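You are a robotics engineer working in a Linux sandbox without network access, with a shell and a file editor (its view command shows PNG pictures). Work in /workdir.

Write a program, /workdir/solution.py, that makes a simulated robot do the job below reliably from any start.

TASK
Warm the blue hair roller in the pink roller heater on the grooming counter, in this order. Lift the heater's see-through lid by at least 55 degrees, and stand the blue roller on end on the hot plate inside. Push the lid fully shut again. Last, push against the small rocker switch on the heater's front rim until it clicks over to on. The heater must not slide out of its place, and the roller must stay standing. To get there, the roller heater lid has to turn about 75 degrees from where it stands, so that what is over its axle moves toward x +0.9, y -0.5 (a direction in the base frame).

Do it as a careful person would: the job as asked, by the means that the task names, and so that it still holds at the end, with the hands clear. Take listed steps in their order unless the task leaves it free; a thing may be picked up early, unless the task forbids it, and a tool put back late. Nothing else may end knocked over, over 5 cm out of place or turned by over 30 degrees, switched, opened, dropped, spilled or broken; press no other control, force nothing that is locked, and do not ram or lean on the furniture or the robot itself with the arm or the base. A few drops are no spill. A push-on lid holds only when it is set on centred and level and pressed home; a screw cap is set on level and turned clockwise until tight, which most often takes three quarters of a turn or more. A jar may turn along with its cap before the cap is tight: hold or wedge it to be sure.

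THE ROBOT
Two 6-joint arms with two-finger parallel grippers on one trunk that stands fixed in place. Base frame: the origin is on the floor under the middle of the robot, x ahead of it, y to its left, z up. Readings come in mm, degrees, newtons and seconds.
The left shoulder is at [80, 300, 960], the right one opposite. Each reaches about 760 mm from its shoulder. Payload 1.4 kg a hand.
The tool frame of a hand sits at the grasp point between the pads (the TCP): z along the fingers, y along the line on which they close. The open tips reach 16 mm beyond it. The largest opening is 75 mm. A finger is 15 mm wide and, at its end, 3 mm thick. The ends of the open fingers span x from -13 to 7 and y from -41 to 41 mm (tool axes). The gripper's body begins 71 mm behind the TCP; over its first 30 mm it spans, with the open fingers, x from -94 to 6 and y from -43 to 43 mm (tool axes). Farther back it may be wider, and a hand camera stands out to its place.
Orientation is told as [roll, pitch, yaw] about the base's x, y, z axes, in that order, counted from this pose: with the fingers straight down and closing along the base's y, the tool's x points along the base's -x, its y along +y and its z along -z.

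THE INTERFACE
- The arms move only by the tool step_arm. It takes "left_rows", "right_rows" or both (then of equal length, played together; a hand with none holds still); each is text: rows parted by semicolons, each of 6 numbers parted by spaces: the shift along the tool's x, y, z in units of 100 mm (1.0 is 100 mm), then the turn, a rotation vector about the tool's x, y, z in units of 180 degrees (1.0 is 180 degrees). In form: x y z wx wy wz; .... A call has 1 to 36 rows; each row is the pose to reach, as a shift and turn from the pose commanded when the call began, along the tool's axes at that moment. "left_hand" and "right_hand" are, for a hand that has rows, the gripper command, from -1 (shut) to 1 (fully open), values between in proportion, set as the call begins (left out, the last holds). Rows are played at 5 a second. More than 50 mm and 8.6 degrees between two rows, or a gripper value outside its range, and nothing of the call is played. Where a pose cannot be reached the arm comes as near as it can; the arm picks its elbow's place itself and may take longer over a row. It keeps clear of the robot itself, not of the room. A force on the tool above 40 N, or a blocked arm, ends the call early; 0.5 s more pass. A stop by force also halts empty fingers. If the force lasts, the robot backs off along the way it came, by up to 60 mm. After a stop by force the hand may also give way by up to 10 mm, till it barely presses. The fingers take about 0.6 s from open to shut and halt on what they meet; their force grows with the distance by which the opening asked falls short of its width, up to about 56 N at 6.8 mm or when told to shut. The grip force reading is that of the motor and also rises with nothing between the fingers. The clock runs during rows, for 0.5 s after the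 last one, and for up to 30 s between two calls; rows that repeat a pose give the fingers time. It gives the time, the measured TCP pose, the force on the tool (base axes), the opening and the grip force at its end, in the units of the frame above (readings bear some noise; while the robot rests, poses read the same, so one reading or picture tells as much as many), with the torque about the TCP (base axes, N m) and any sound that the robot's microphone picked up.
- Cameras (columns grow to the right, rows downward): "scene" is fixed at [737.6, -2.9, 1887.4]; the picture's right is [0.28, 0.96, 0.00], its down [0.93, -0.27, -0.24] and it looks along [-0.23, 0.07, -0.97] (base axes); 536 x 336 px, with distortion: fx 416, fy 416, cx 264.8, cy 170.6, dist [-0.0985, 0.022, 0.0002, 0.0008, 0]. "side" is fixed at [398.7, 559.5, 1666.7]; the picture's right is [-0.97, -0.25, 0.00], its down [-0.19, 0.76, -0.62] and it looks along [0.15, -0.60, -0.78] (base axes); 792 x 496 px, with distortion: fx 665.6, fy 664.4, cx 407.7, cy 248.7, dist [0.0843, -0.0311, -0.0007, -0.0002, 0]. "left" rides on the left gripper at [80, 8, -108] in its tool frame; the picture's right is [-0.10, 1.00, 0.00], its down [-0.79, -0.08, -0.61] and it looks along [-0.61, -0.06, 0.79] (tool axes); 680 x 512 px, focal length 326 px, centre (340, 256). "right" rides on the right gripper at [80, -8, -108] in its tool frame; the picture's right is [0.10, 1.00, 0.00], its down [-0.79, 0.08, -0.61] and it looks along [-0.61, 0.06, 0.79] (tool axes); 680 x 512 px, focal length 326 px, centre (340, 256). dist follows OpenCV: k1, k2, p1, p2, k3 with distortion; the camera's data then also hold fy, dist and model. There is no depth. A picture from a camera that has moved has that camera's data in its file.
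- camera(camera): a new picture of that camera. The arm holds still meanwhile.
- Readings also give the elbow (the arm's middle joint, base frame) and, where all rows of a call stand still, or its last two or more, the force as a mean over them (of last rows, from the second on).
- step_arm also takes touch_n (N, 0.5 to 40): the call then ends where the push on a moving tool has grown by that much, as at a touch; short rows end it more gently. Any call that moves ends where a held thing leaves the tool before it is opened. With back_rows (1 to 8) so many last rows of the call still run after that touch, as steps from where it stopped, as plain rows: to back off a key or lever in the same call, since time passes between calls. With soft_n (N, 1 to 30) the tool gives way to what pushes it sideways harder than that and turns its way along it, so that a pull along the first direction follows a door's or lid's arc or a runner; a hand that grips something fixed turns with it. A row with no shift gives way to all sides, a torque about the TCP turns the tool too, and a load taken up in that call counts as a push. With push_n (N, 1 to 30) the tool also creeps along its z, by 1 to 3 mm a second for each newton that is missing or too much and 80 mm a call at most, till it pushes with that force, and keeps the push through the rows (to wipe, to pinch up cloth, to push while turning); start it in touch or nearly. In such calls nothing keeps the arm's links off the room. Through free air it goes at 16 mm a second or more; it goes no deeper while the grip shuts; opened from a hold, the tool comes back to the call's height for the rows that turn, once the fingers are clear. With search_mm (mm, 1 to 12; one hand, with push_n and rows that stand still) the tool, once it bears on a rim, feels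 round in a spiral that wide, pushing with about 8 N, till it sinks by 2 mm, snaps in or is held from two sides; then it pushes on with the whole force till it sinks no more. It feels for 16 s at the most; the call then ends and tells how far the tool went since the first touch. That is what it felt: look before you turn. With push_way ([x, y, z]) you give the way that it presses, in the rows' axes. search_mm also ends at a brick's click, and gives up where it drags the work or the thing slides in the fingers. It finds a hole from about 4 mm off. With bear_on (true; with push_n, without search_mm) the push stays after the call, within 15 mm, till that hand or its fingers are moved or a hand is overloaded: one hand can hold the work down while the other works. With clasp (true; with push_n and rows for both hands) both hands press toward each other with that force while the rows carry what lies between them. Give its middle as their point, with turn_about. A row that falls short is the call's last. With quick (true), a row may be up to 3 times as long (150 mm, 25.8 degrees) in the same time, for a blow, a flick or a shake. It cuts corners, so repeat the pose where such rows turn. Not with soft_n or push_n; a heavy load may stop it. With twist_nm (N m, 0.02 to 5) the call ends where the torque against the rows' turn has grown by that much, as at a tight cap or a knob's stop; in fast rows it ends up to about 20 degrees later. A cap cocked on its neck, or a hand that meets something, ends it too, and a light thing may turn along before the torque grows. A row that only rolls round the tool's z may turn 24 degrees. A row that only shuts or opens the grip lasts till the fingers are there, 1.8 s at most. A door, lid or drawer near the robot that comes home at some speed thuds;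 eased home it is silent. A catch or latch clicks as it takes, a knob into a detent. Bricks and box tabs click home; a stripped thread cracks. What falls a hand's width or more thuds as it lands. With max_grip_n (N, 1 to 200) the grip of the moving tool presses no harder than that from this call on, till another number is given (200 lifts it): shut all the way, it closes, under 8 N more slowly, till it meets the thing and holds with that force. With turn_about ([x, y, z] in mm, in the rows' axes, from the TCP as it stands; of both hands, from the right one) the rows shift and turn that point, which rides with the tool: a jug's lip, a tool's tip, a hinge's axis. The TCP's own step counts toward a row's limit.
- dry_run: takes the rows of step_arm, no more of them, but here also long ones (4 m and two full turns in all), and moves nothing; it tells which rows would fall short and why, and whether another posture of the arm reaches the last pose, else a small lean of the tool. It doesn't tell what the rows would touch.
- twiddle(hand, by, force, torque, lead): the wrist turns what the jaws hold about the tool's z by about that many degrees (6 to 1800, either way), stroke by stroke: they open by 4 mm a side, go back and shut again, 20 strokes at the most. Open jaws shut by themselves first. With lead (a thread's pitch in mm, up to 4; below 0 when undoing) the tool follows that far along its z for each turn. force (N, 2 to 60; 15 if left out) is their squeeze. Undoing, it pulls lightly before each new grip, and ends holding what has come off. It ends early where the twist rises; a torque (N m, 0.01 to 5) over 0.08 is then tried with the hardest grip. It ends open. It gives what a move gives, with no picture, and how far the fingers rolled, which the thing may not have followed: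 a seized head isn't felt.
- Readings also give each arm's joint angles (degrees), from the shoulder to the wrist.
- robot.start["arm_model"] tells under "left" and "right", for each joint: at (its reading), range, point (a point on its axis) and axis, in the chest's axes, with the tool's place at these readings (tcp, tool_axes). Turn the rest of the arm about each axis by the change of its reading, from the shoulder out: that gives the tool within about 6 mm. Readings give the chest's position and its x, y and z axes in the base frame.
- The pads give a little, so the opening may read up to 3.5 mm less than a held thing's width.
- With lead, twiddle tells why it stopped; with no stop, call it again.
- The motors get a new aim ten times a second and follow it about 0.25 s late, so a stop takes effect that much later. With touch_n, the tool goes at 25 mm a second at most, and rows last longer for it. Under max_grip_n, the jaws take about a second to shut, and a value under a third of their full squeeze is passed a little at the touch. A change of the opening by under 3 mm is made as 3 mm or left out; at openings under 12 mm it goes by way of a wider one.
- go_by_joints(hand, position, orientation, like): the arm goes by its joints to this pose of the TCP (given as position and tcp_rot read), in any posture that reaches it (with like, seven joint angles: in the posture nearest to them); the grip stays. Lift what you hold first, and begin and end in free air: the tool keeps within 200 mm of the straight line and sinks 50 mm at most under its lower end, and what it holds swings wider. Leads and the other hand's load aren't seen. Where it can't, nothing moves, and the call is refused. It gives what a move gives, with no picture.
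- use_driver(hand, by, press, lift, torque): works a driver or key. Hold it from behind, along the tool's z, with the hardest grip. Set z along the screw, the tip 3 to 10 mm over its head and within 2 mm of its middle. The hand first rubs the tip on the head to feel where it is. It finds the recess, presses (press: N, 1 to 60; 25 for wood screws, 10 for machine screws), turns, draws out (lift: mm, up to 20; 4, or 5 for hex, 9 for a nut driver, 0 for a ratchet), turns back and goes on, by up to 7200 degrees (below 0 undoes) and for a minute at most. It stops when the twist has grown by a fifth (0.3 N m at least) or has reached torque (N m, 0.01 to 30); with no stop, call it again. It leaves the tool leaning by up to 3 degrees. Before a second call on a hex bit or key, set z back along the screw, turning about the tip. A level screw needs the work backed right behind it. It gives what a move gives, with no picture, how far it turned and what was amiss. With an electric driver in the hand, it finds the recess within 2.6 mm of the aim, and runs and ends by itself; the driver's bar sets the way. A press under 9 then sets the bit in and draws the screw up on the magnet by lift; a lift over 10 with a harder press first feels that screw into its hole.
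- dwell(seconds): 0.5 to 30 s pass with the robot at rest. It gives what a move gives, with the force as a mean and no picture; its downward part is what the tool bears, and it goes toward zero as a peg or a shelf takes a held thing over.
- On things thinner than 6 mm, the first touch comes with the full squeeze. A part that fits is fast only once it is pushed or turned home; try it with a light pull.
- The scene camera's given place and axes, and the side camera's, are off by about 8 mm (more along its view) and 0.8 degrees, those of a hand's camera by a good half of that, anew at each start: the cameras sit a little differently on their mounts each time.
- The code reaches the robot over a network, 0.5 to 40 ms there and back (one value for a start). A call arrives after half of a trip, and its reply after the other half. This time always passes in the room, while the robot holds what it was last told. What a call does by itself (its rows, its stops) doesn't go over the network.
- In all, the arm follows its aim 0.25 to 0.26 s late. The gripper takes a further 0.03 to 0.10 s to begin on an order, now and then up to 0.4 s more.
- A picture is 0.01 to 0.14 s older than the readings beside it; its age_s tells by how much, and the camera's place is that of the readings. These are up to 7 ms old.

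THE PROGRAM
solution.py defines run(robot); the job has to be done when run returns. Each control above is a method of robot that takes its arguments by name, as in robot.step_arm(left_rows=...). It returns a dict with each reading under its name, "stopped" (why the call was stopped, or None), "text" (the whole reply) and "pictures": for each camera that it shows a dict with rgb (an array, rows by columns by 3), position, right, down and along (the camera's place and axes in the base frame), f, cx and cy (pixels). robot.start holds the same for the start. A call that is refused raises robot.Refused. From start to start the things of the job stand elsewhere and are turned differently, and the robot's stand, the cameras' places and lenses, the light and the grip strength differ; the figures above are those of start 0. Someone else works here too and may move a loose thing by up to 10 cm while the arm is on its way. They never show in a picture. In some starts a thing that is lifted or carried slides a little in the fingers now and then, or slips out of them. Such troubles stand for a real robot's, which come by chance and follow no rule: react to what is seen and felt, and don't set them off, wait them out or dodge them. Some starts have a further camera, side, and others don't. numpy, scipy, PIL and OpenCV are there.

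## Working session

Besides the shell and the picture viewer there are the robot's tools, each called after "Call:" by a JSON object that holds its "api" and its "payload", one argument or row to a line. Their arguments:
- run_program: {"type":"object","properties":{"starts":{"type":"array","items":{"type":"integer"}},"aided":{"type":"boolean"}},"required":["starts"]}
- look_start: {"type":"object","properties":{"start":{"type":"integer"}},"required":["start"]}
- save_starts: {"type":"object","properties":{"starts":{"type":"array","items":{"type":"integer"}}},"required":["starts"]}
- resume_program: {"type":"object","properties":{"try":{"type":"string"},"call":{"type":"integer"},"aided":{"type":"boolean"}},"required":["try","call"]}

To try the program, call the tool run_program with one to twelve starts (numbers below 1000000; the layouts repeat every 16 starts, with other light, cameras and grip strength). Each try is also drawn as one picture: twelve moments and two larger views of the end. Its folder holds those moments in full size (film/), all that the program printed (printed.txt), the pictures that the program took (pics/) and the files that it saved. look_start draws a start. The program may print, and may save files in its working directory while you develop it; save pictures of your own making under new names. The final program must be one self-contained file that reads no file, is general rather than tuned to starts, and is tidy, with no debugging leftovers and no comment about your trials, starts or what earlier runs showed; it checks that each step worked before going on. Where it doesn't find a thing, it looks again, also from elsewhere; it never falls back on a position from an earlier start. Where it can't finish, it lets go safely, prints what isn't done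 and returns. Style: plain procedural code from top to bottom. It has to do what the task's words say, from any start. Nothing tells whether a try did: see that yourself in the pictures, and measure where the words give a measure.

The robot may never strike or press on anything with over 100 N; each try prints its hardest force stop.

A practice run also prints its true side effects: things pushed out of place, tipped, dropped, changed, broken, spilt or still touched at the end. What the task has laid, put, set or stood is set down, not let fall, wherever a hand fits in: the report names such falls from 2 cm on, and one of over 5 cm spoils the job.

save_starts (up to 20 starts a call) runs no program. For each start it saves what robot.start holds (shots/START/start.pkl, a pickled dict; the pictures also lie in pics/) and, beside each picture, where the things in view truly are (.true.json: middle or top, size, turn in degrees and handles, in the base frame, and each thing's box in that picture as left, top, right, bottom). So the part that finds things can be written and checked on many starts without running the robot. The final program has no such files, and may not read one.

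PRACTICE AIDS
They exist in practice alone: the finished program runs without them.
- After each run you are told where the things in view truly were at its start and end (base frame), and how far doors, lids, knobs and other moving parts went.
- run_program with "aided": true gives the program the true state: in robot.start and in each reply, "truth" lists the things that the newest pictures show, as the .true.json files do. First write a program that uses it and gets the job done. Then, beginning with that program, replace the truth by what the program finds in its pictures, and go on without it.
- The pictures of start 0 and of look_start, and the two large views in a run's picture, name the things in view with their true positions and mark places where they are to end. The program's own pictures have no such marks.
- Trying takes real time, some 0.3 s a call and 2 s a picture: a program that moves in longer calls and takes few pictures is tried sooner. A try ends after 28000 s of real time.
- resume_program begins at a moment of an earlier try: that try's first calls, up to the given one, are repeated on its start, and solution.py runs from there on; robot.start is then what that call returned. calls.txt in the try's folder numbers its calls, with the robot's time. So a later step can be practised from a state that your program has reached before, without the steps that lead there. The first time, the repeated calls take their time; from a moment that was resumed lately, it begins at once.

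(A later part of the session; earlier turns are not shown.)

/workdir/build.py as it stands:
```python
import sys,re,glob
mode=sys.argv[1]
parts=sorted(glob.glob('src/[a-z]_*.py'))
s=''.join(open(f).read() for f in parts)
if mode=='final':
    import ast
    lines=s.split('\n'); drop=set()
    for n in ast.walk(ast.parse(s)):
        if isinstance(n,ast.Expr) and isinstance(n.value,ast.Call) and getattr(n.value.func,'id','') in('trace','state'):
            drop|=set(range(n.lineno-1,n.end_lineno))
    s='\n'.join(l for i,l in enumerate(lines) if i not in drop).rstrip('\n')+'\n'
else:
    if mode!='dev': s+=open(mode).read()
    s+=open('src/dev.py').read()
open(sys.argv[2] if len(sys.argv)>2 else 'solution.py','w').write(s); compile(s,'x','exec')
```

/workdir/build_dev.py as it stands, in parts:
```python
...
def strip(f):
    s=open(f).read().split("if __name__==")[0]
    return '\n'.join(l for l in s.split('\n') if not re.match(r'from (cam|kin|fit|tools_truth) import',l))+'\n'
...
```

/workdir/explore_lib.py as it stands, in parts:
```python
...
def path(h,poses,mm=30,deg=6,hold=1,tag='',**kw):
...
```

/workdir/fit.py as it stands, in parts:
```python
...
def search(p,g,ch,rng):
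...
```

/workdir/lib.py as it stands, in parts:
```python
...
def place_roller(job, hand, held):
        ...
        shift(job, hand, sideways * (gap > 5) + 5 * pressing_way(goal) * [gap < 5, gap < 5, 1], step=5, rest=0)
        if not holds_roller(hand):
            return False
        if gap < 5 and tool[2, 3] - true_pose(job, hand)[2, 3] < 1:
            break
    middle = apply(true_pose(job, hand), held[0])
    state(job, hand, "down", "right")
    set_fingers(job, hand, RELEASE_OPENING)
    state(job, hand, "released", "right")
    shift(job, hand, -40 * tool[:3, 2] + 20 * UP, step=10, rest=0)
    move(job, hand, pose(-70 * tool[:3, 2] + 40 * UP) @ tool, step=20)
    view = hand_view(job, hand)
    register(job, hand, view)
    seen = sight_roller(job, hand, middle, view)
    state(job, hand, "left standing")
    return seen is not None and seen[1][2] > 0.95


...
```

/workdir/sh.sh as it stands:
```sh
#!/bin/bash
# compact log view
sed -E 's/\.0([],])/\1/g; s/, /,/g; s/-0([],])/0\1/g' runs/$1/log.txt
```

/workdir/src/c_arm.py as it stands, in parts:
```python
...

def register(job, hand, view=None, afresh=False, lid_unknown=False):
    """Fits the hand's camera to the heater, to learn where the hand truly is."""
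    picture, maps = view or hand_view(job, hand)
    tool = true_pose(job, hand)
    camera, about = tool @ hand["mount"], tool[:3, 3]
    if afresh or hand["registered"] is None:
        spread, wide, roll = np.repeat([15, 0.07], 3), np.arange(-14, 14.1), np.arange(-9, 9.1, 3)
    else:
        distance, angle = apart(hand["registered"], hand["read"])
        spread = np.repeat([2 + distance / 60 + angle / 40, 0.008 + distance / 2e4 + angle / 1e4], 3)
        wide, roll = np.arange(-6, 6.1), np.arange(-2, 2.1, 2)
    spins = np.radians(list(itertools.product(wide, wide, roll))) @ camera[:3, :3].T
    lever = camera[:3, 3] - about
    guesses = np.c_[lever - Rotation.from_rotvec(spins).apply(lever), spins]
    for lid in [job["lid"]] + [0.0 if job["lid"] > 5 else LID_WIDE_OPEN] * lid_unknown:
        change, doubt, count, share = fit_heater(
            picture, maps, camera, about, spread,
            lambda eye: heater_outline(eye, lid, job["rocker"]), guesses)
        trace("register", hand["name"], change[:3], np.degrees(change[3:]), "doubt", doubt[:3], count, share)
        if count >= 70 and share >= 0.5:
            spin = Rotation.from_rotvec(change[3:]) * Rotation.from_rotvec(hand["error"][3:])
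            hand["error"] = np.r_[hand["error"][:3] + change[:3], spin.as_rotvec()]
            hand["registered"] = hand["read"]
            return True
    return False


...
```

```bash
cd /workdir && python3 build.py dev && cat > sm.py <<'EOF'
#!/usr/bin/env python3
# one-line summaries of runs: sm.py 012
import sys,glob,re,os
for d in sorted(glob.glob('runs/%s_start*'%sys.argv[1]),key=lambda d:int(d.split('start')[1])):
    if not os.path.exists(d+'/log.txt'): print(d,'no log'); continue
    L=open(d+'/log.txt').read().split('\n'); out=[]
    for l in L:
        m=re.match(r'\[(\d+)\] (.*)',l)
        if not m:
            if l.strip(): out.append('!'+l.strip()[:70])
            continue
        n,t=m.groups()
        if t.startswith('lid '): out.append('%s:L%s%s'%(n,t.split()[1],'on' if t.split()[3]=='-12' else ''))
        elif t.startswith('register'):
            sh=float(t.split()[-1]); c=int(t.split()[-2])
            if sh<0.6 or c<80: out.append('%s:reg(%d,%.2f)'%(n,c,sh))
        elif '>>' in t: out.append('%s:%s'%(n,re.sub(r"[\[\]']|None|heard: |>>",'',t).strip()[:60]))
        elif t.startswith('gripped'): out.append('%s:grip%s'%(n,re.search(r' w (\S+)',t).group(1)))
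        elif t.startswith('roller 1.5'): out.append('%s:noroller'%n)
        elif t.startswith(('left standing','released','note')): out.append('%s:%s'%(n,t.split(' t ')[0][:60]))
    print(d[5:],' '.join(out))
EOF
chmod +x sm.py
```

```text
(no output)
```

Call:
{"api": "run_program", "payload": {
  "starts": [3,4,6,7,8,9],
  "aided": true
}}

```text
start 3: the program ran to its end; ended at 159 s after 174 calls; force stops 0; side effects: none; picture: runs/012_start3/film.png
truly, at the start (base frame, mm): roller heater lid middle [683.0, 98.0, 950.0], turned to -0.0 degrees (shut 0.0, open 95.0); blue hair roller middle [620.0, -189.0, 878.0], turned -149.0 degrees; roller heater hot plate top [684.0, 98.0, 889.0], turned -120.0 degrees; roller heater switch middle [569.0, 66.0, 889.0], turned to -12.0 degrees (shut -12.0, open 12.0); comb middle [524.0, -190.0, 852.0], turned -98.0 degrees; orange flannel middle [595.0, -471.0, 853.0], its own corners [[464.0, -384.0, 853.0], [506.0, -598.0, 853.0], [722.0, -556.0, 853.0], [680.0, -342.0, 853.0]], 100% lying open; electric toothbrush middle [694.0, -250.0, 958.0], turned -90.0 degrees; hair dryer middle [727.0, 440.0, 889.0], turned -90.0 degrees; roller heater middle [667.0, 108.0, 882.0], turned -120.0 degrees; hair dryer switch middle [724.0, 392.0, 904.0], slid to 0.0 (shut 0.0, open 20.0); grooming counter top drawer middle [640.0, -50.0, 709.0], slid to 0.0 (shut 0.0, open 336.0); pink bath sponge middle [574.0, -670.0, 870.0]
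truly, at the end (base frame, mm): roller heater lid middle [683.0, 98.0, 950.0], turned to -0.0 degrees (shut 0.0, open 95.0); blue hair roller middle [646.0, 56.0, 917.0], turned -126.0 degrees; roller heater hot plate top [684.0, 98.0, 889.0], turned -120.0 degrees; roller heater switch middle [568.0, 67.0, 889.0], turned to 12.0 degrees (shut -12.0, open 12.0); comb middle [524.0, -190.0, 852.0], turned -98.0 degrees; orange flannel middle [595.0, -471.0, 853.0], its own corners [[464.0, -384.0, 853.0], [506.0, -598.0, 853.0], [722.0, -556.0, 853.0], [680.0, -342.0, 853.0]], 100% lying open; electric toothbrush middle [694.0, -250.0, 958.0], turned -90.0 degrees; hair dryer middle [727.0, 440.0, 889.0], turned -90.0 degrees; hair dryer switch middle [724.0, 392.0, 904.0], slid to 0.0 (shut 0.0, open 20.0); roller heater middle [667.0, 108.0, 882.0], turned -120.0 degrees; pink bath sponge middle [574.0, -670.0, 870.0]
truly, parts that move: roller heater lid turns from 0 (shut) to 95 (open) degrees: -0 at the start, -0 to 73.5 on the way, -0 at the end; roller heater switch turns from -12 (shut) to 12 (open) degrees: -12 at the start, -12 to 12 on the way, 12 at the end; hair dryer switch slides from 0 (shut) to 20 (open) mm: 0 at the start, 0 to 0 on the way, 0 at the end; grooming counter top drawer slides from 0 (shut) to 336 (open) mm: 0 at the start, 0 to 0 on the way, 0 at the end; counter power point second switch turns from -12 (shut) to 12 (open) degrees: 12 at the start, 12 to 12 on the way, 12 at the end; counter power point third switch turns from -12 (shut) to 12 (open) degrees: 12 at the start, 12 to 12 on the way, 12 at the end; counter power point first switch turns from -12 (shut) to 12 (open) degrees: 12 at the start, 12 to 12 on the way, 12 at the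 end; counter power point fourth switch turns from -12 (shut) to 12 (open) degrees: -12 at the start, -12 to -12 on the way, -12 at the end

start 4: the program ran to its end; ended at 163 s after 168 calls; force stops 0; side effects: none; picture: runs/012_start4/film.png
truly, at the start (base frame, mm): roller heater lid middle [683.0, 98.0, 950.0], turned to -0.0 degrees (shut 0.0, open 95.0); blue hair roller middle [632.0, -143.0, 878.0], turned 15.0 degrees; roller heater hot plate top [684.0, 98.0, 889.0], turned -120.0 degrees; roller heater switch middle [569.0, 66.0, 889.0], turned to -12.0 degrees (shut -12.0, open 12.0); comb middle [524.0, -190.0, 852.0], turned -98.0 degrees; orange flannel middle [595.0, -471.0, 853.0], its own corners [[464.0, -384.0, 853.0], [506.0, -598.0, 853.0], [722.0, -556.0, 853.0], [680.0, -342.0, 853.0]], 100% lying open; electric toothbrush middle [694.0, -250.0, 958.0], turned -90.0 degrees; hair dryer middle [727.0, 440.0, 889.0], turned -90.0 degrees; roller heater middle [667.0, 108.0, 882.0], turned -120.0 degrees; grooming counter top drawer middle [640.0, -50.0, 709.0], slid to 0.0 (shut 0.0, open 336.0); pink bath sponge middle [574.0, -670.0, 870.0]
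truly, at the end (base frame, mm): roller heater lid middle [683.0, 98.0, 950.0], turned to -0.0 degrees (shut 0.0, open 95.0); blue hair roller middle [651.0, 49.0, 917.0], turned 31.0 degrees; roller heater hot plate top [684.0, 98.0, 889.0], turned -120.0 degrees; roller heater switch middle [568.0, 67.0, 889.0], turned to 12.0 degrees (shut -12.0, open 12.0); comb middle [524.0, -190.0, 852.0], turned -98.0 degrees; orange flannel middle [595.0, -471.0, 853.0], its own corners [[464.0, -384.0, 853.0], [506.0, -598.0, 853.0], [722.0, -556.0, 853.0], [680.0, -342.0, 853.0]], 100% lying open; electric toothbrush middle [694.0, -250.0, 958.0], turned -90.0 degrees; hair dryer middle [727.0, 440.0, 889.0], turned -90.0 degrees; roller heater middle [667.0, 108.0, 882.0], turned -120.0 degrees; pink bath sponge middle [574.0, -670.0, 870.0]
truly, parts that move: roller heater lid turns from 0 (shut) to 95 (open) degrees: -0 at the start, -0 to 75.6 on the way, -0 at the end; roller heater switch turns from -12 (shut) to 12 (open) degrees: -12 at the start, -12 to 12 on the way, 12 at the end; grooming counter top drawer slides from 0 (shut) to 336 (open) mm: 0 at the start, 0 to 0 on the way, 0 at the end; counter power point second switch turns from -12 (shut) to 12 (open) degrees: 12 at the start, 12 to 12 on the way, 12 at the end; counter power point third switch turns from -12 (shut) to 12 (open) degrees: 12 at the start, 12 to 12 on the way, 12 at the end; counter power point first switch turns from -12 (shut) to 12 (open) degrees: 12 at the start, 12 to 12 on the way, 12 at the end; counter power point fourth switch turns from -12 (shut) to 12 (open) degrees: -12 at the start, -12 to -12 on the way, -12 at the end; hand soap pump head slides from 0 (shut) to 16 (open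) mm: -0 at the start, -0 to -0 on the way, -0 at the end

start 6: the program ran to its end; ended at 164 s after 180 calls; force stops 0; side effects: none; picture: runs/012_start6/film.png
truly, at the start (base frame, mm): roller heater lid middle [733.0, 98.0, 950.0], turned to -0.0 degrees (shut 0.0, open 95.0); blue hair roller middle [649.0, -200.0, 878.0], turned 112.0 degrees; roller heater hot plate top [734.0, 98.0, 889.0], turned -120.0 degrees; roller heater switch middle [619.0, 66.0, 889.0], turned to -12.0 degrees (shut -12.0, open 12.0); comb middle [574.0, -190.0, 852.0], turned -98.0 degrees; orange flannel middle [645.0, -471.0, 853.0], its own corners [[514.0, -384.0, 853.0], [556.0, -598.0, 853.0], [772.0, -556.0, 853.0], [730.0, -342.0, 853.0]], 100% lying open; hair dryer middle [777.0, 440.0, 889.0], turned -90.0 degrees; electric toothbrush middle [744.0, -250.0, 958.0], turned -90.0 degrees; roller heater middle [717.0, 108.0, 882.0], turned -120.0 degrees; hair dryer switch middle [774.0, 392.0, 904.0], slid to 0.0 (shut 0.0, open 20.0); grooming counter top drawer middle [690.0, -50.0, 709.0], slid to 0.0 (shut 0.0, open 336.0); pink bath sponge middle [624.0, -670.0, 870.0]
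truly, at the end (base frame, mm): roller heater lid middle [733.0, 98.0, 950.0], turned to -0.0 degrees (shut 0.0, open 95.0); blue hair roller middle [679.0, 44.0, 917.0], turned 134.0 degrees; roller heater hot plate top [734.0, 97.0, 889.0], turned -120.0 degrees; roller heater switch middle [617.0, 67.0, 889.0], turned to 12.0 degrees (shut -12.0, open 12.0); comb middle [574.0, -190.0, 852.0], turned -98.0 degrees; orange flannel middle [645.0, -471.0, 853.0], its own corners [[514.0, -384.0, 853.0], [556.0, -598.0, 853.0], [772.0, -556.0, 853.0], [730.0, -342.0, 853.0]], 100% lying open; electric toothbrush middle [744.0, -250.0, 958.0], turned -90.0 degrees; hair dryer middle [777.0, 440.0, 889.0], turned -90.0 degrees; roller heater middle [717.0, 107.0, 882.0], turned -120.0 degrees; hair dryer switch middle [774.0, 392.0, 904.0], slid to 0.0 (shut 0.0, open 20.0); pink bath sponge middle [624.0, -670.0, 870.0]
truly, parts that move: roller heater lid turns from 0 (shut) to 95 (open) degrees: -0 at the start, -0 to 73.5 on the way, -0 at the end; roller heater switch turns from -12 (shut) to 12 (open) degrees: -12 at the start, -12 to 12 on the way, 12 at the end; hair dryer switch slides from 0 (shut) to 20 (open) mm: 0 at the start, 0 to 0 on the way, 0 at the end; grooming counter top drawer slides from 0 (shut) to 336 (open) mm: 0 at the start, 0 to 0 on the way, 0 at the end; counter power point second switch turns from -12 (shut) to 12 (open) degrees: 12 at the start, 12 to 12 on the way, 12 at the end; counter power point third switch turns from -12 (shut) to 12 (open) degrees: 12 at the start, 12 to 12 on the way, 12 at the end; counter power point first switch turns from -12 (shut) to 12 (open) degrees: 12 at the start, 12 to 12 on the way, 12 at the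 end; counter power point fourth switch turns from -12 (shut) to 12 (open) degrees: -12 at the start, -12 to -12 on the way, -12 at the end

start 7: the program ran to its end; ended at 156 s after 160 calls; force stops 0; side effects: none; picture: runs/012_start7/film.png
truly, at the start (base frame, mm): roller heater lid middle [733.0, 48.0, 950.0], turned to -0.0 degrees (shut 0.0, open 95.0); blue hair roller middle [645.0, -143.0, 878.0], turned -47.0 degrees; roller heater hot plate top [734.0, 48.0, 889.0], turned -120.0 degrees; roller heater switch middle [619.0, 16.0, 889.0], turned to -12.0 degrees (shut -12.0, open 12.0); comb middle [574.0, -240.0, 852.0], turned -98.0 degrees; orange flannel middle [645.0, -521.0, 853.0], its own corners [[514.0, -434.0, 853.0], [556.0, -648.0, 853.0], [772.0, -606.0, 853.0], [730.0, -392.0, 853.0]], 100% lying open; hair dryer middle [777.0, 390.0, 889.0], turned -90.0 degrees; electric toothbrush middle [744.0, -300.0, 958.0], turned -90.0 degrees; hair dryer switch middle [774.0, 342.0, 904.0], slid to 0.0 (shut 0.0, open 20.0); grooming counter top drawer middle [690.0, -100.0, 709.0], slid to 0.0 (shut 0.0, open 336.0); roller heater middle [717.0, 58.0, 882.0], turned -120.0 degrees
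truly, at the end (base frame, mm): roller heater lid middle [733.0, 48.0, 950.0], turned to -0.0 degrees (shut 0.0, open 95.0); blue hair roller middle [687.0, -5.0, 917.0], turned -40.0 degrees; roller heater hot plate top [734.0, 48.0, 889.0], turned -120.0 degrees; roller heater switch middle [618.0, 17.0, 889.0], turned to 12.0 degrees (shut -12.0, open 12.0); comb middle [574.0, -240.0, 852.0], turned -98.0 degrees; hair dryer middle [777.0, 390.0, 889.0], turned -90.0 degrees; electric toothbrush middle [744.0, -300.0, 958.0], turned -90.0 degrees; orange flannel middle [645.0, -521.0, 853.0], its own corners [[514.0, -434.0, 853.0], [556.0, -648.0, 853.0], [772.0, -606.0, 853.0], [730.0, -392.0, 853.0]], 100% lying open; hair dryer switch middle [774.0, 342.0, 904.0], slid to 0.0 (shut 0.0, open 20.0); roller heater middle [717.0, 57.0, 882.0], turned -120.0 degrees
truly, parts that move: roller heater lid turns from 0 (shut) to 95 (open) degrees: -0 at the start, -0 to 75.4 on the way, -0 at the end; roller heater switch turns from -12 (shut) to 12 (open) degrees: -12 at the start, -12 to 12 on the way, 12 at the end; hair dryer switch slides from 0 (shut) to 20 (open) mm: 0 at the start, 0 to 0 on the way, 0 at the end; grooming counter top drawer slides from 0 (shut) to 336 (open) mm: 0 at the start, 0 to 0 on the way, 0 at the end; counter power point second switch turns from -12 (shut) to 12 (open) degrees: 12 at the start, 12 to 12 on the way, 12 at the end; counter power point third switch turns from -12 (shut) to 12 (open) degrees: 12 at the start, 12 to 12 on the way, 12 at the end; counter power point first switch turns from -12 (shut) to 12 (open) degrees: 12 at the start, 12 to 12 on the way, 12 at the end; counter power point fourth switch turns from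 -12 (shut) to 12 (open) degrees: -12 at the start, -12 to -12 on the way, -12 at the end

start 8: the program ran to its end; ended at 165 s after 174 calls; force stops 0; side effects: none; picture: runs/012_start8/film.png
truly, at the start (base frame, mm): roller heater lid middle [683.0, 148.0, 950.0], turned to -0.0 degrees (shut 0.0, open 95.0); blue hair roller middle [643.0, -131.0, 878.0], turned -101.0 degrees; roller heater hot plate top [684.0, 148.0, 889.0], turned -120.0 degrees; roller heater switch middle [569.0, 116.0, 889.0], turned to -12.0 degrees (shut -12.0, open 12.0); comb middle [524.0, -140.0, 852.0], turned -98.0 degrees; orange flannel middle [595.0, -421.0, 853.0], its own corners [[464.0, -334.0, 853.0], [506.0, -548.0, 853.0], [722.0, -506.0, 853.0], [680.0, -292.0, 853.0]], 100% lying open; roller heater middle [667.0, 158.0, 882.0], turned -120.0 degrees; electric toothbrush middle [694.0, -200.0, 958.0], turned -90.0 degrees; hair dryer middle [727.0, 490.0, 889.0], turned -90.0 degrees; pink bath sponge middle [574.0, -620.0, 870.0]; grooming counter top drawer middle [640.0, 0.0, 709.0], slid to 0.0 (shut 0.0, open 336.0)
truly, at the end (base frame, mm): roller heater lid middle [683.0, 148.0, 950.0], turned to -0.0 degrees (shut 0.0, open 95.0); blue hair roller middle [634.0, 89.0, 917.0], turned -77.0 degrees; roller heater hot plate top [684.0, 148.0, 889.0], turned -120.0 degrees; roller heater switch middle [568.0, 117.0, 889.0], turned to 12.0 degrees (shut -12.0, open 12.0); comb middle [524.0, -140.0, 852.0], turned -98.0 degrees; orange flannel middle [595.0, -421.0, 853.0], its own corners [[464.0, -334.0, 853.0], [506.0, -548.0, 853.0], [722.0, -506.0, 853.0], [680.0, -292.0, 853.0]], 100% lying open; electric toothbrush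 middle [694.0, -200.0, 958.0], turned -90.0 degrees; roller heater middle [667.0, 157.0, 882.0], turned -120.0 degrees; hair dryer middle [727.0, 490.0, 889.0], turned -90.0 degrees; pink bath sponge middle [574.0, -620.0, 870.0]; hand soap pump head middle [821.0, -450.0, 1004.0], slid to -0.0 (shut 0.0, open 16.0)
truly, parts that move: roller heater lid turns from 0 (shut) to 95 (open) degrees: -0 at the start, -0 to 73.2 on the way, -0 at the end; roller heater switch turns from -12 (shut) to 12 (open) degrees: -12 at the start, -12 to 12 on the way, 12 at the end; grooming counter top drawer slides from 0 (shut) to 336 (open) mm: 0 at the start, 0 to 0 on the way, 0 at the end; counter power point fourth switch turns from -12 (shut) to 12 (open) degrees: -12 at the start, -12 to -12 on the way, -12 at the end; hand soap pump head slides from 0 (shut) to 16 (open) mm: -0 at the start, -0 to -0 on the way, -0 at the end; hair dryer switch slides from 0 (shut) to 20 (open) mm: 0 at the start, 0 to 0 on the way, 0 at the end; counter power point third switch turns from -12 (shut) to 12 (open) degrees: 12 at the start, 12 to 12 on the way, 12 at the end; counter power point first switch turns from -12 (shut) to 12 (open) degrees: 12 at the start, 12 to 12 on the way, 12 at the end

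start 9: the program ran to its end; ended at 173 s after 181 calls; force stops 0; side effects: none; picture: runs/012_start9/film.png
truly, at the start (base frame, mm): roller heater lid middle [733.0, 98.0, 950.0], turned to -0.0 degrees (shut 0.0, open 95.0); blue hair roller middle [688.0, -195.0, 878.0], turned 92.0 degrees; roller heater hot plate top [734.0, 98.0, 889.0], turned -120.0 degrees; roller heater switch middle [619.0, 66.0, 889.0], turned to -12.0 degrees (shut -12.0, open 12.0); comb middle [574.0, -190.0, 852.0], turned -98.0 degrees; orange flannel middle [645.0, -471.0, 853.0], its own corners [[514.0, -384.0, 853.0], [556.0, -598.0, 853.0], [772.0, -556.0, 853.0], [730.0, -342.0, 853.0]], 100% lying open; electric toothbrush middle [744.0, -250.0, 958.0], turned -90.0 degrees; hair dryer middle [777.0, 440.0, 889.0], turned -90.0 degrees; roller heater middle [717.0, 108.0, 882.0], turned -120.0 degrees; grooming counter top drawer middle [690.0, -50.0, 709.0], slid to 0.0 (shut 0.0, open 336.0); pink bath sponge middle [624.0, -670.0, 870.0]
truly, at the end (base frame, mm): roller heater lid middle [733.0, 98.0, 950.0], turned to -0.0 degrees (shut 0.0, open 95.0); blue hair roller middle [696.0, 49.0, 917.0], turned 108.0 degrees; roller heater hot plate top [734.0, 97.0, 889.0], turned -120.0 degrees; roller heater switch middle [617.0, 67.0, 889.0], turned to 12.0 degrees (shut -12.0, open 12.0); comb middle [574.0, -190.0, 852.0], turned -98.0 degrees; orange flannel middle [645.0, -471.0, 853.0], its own corners [[514.0, -384.0, 853.0], [556.0, -598.0, 853.0], [772.0, -556.0, 853.0], [730.0, -342.0, 853.0]], 100% lying open; electric toothbrush middle [744.0, -250.0, 958.0], turned -90.0 degrees; hair dryer middle [777.0, 440.0, 889.0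], turned -90.0 degrees; roller heater middle [717.0, 107.0, 882.0], turned -120.0 degrees
truly, parts that move: roller heater lid turns from 0 (shut) to 95 (open) degrees: -0 at the start, -0 to 75.5 on the way, -0 at the end; roller heater switch turns from -12 (shut) to 12 (open) degrees: -12 at the start, -12 to 12 on the way, 12 at the end; grooming counter top drawer slides from 0 (shut) to 336 (open) mm: 0 at the start, 0 to 0 on the way, 0 at the end; counter power point third switch turns from -12 (shut) to 12 (open) degrees: 12 at the start, 12 to 12 on the way, 12 at the end; counter power point fourth switch turns from -12 (shut) to 12 (open) degrees: -12 at the start, -12 to -12 on the way, -12 at the end; hand soap pump head slides from 0 (shut) to 16 (open) mm: -0 at the start, -0 to -0 on the way, -0 at the end; hair dryer switch slides from 0 (shut) to 20 (open) mm: 0 at the start, 0 to 0 on the way, 0 at the end; counter power point first switch turns from -12 (shut) to 12 (open) degrees: 12 at the start, 12 to 12 on the way, 12 at the end
```

```bash
cd /workdir && ./sm.py 012; for r in 3 4 6 7 8 9; do ./sh.sh 012_start$r | grep -E 'approach' | sed -E 's/.*882\],-1[12][09],//' | tr '\n' ' '; ./sh.sh 012_start$r | grep -E 'held' | cut -d' ' -f3- | tr '\n' ' '; echo; done
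```

```text
012_start3 4:L0.0 44:L74.5 48:L74.5 63:grip32.9 81:released 84:left standing 87:L74.0 110:L41.0 141:L0.0 143:L0.0 169:click 173:L0.0on
012_start4 4:L0.0 46:L80.5 50:L80.5 67:grip35.1 79:released 82:left standing 85:L76.5 108:L38.5 125:thud 139:L0.0 141:L0.0 163:click 167:L0.0on
012_start6 4:L0.0 43:L75.0 47:L75.0 62:grip34.7 80:released 83:reg(98,0.59) 83:left standing 86:L74.5 110:L35.5 125:thud 141:L0.0 143:L0.0 175:click 179:L0.0on
012_start7 4:L0.0 46:L72.5 50:L72.5 64:grip33.8 76:released 79:left standing 82:L72.5 106:L34.0 121:thud 137:L0.0 139:L0.0 155:click 159:L0.0on
012_start8 4:L0.0 44:L74.0 48:L74.0 69:grip33.2 81:released 84:left standing 87:L73.5 110:L39.5 127:thud 141:L0.0 143:L0.0 169:click 173:L0.0on
012_start9 4:L0.0 46:L75.5 50:L75.5 68:right hand out of reach, approached as far as the arm can: r 69:right hand out of reach, approached as far as the arm can: r 71:grip35.1 72:right hand out of reach, approached as far as the arm can: r 89:released 92:reg(78,0.65) 92:left standing 95:L75.0 119:L36.0 150:L0.0 152:L0.0 176:click 180:L0.0on
[620,-189,878]] [620,-189,878]] [620,-189,878]] [12.7,-0.4,9.8] [-0.9,0,-0.5] [13.5,0,9] [-0.9,0,-0.5] [13.3,0,8.5] [-0.9,0,-0.5] 
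[632,-143,878]] [632,-143,878]] [632,-143,878]] [4.7,-0.1,6.6] [-0.8,0,-0.6] [5.2,-0.1,6.3] [-0.8,0,-0.5] [5.3,0.4,6.1] [-0.8,0,-0.5] 
[649,-200,878]] [649,-200,878]] [649,-200,878]] [15.3,-0.5,11.2] [-0.9,0,-0.5] [16,-0.6,10.5] [-0.9,0,-0.5] [15.8,-0.1,10.4] [-0.9,0,-0.5] 
[645,-143,878]] [645,-143,878]] [645,-143,878]] [13.7,-0.2,10.4] [-0.9,0,-0.5] [14,0.2,11.4] [-0.9,0,-0.5] [13.9,0.3,11.1] [-0.9,0,-0.5] 
[652,-197,878]] [652,-197,878]] [652,-197,878]] [652,-197,878]] [18.6,-0.2,9.7] [-0.9,0,-0.5] [18.6,0,10.6] [-0.9,0,-0.4] [18.4,0.5,10.6] [-0.9,0,-0.5] 
[774,-147,878]] [774,-147,878]] [774,-147,878]] [774,-147,878]] [68]    >> None ['right hand out of reach,approached as far as the arm can: row 1 (row 1: the arm is stretched; short by 4.0 mm and 0.0 degrees)'] [69]    >> None ['right hand out of reach,approached as far as the arm can: row 1 (row 1: the arm is stretched; short by 4.0 mm and 0.0 degrees)'] [72]    >> None ['right hand out of reach,approached as far as the arm can: row 2 (row 2: the arm is stretched; short by 9.0 mm and 0.0 degrees)'] [7.3,0,12] [-0.8,0,-0.5] [7.3,-0.2,12.7] [-0.9,0,-0.5] [7.2,-0.3,13] [-0.9,0,-0.5] 
```

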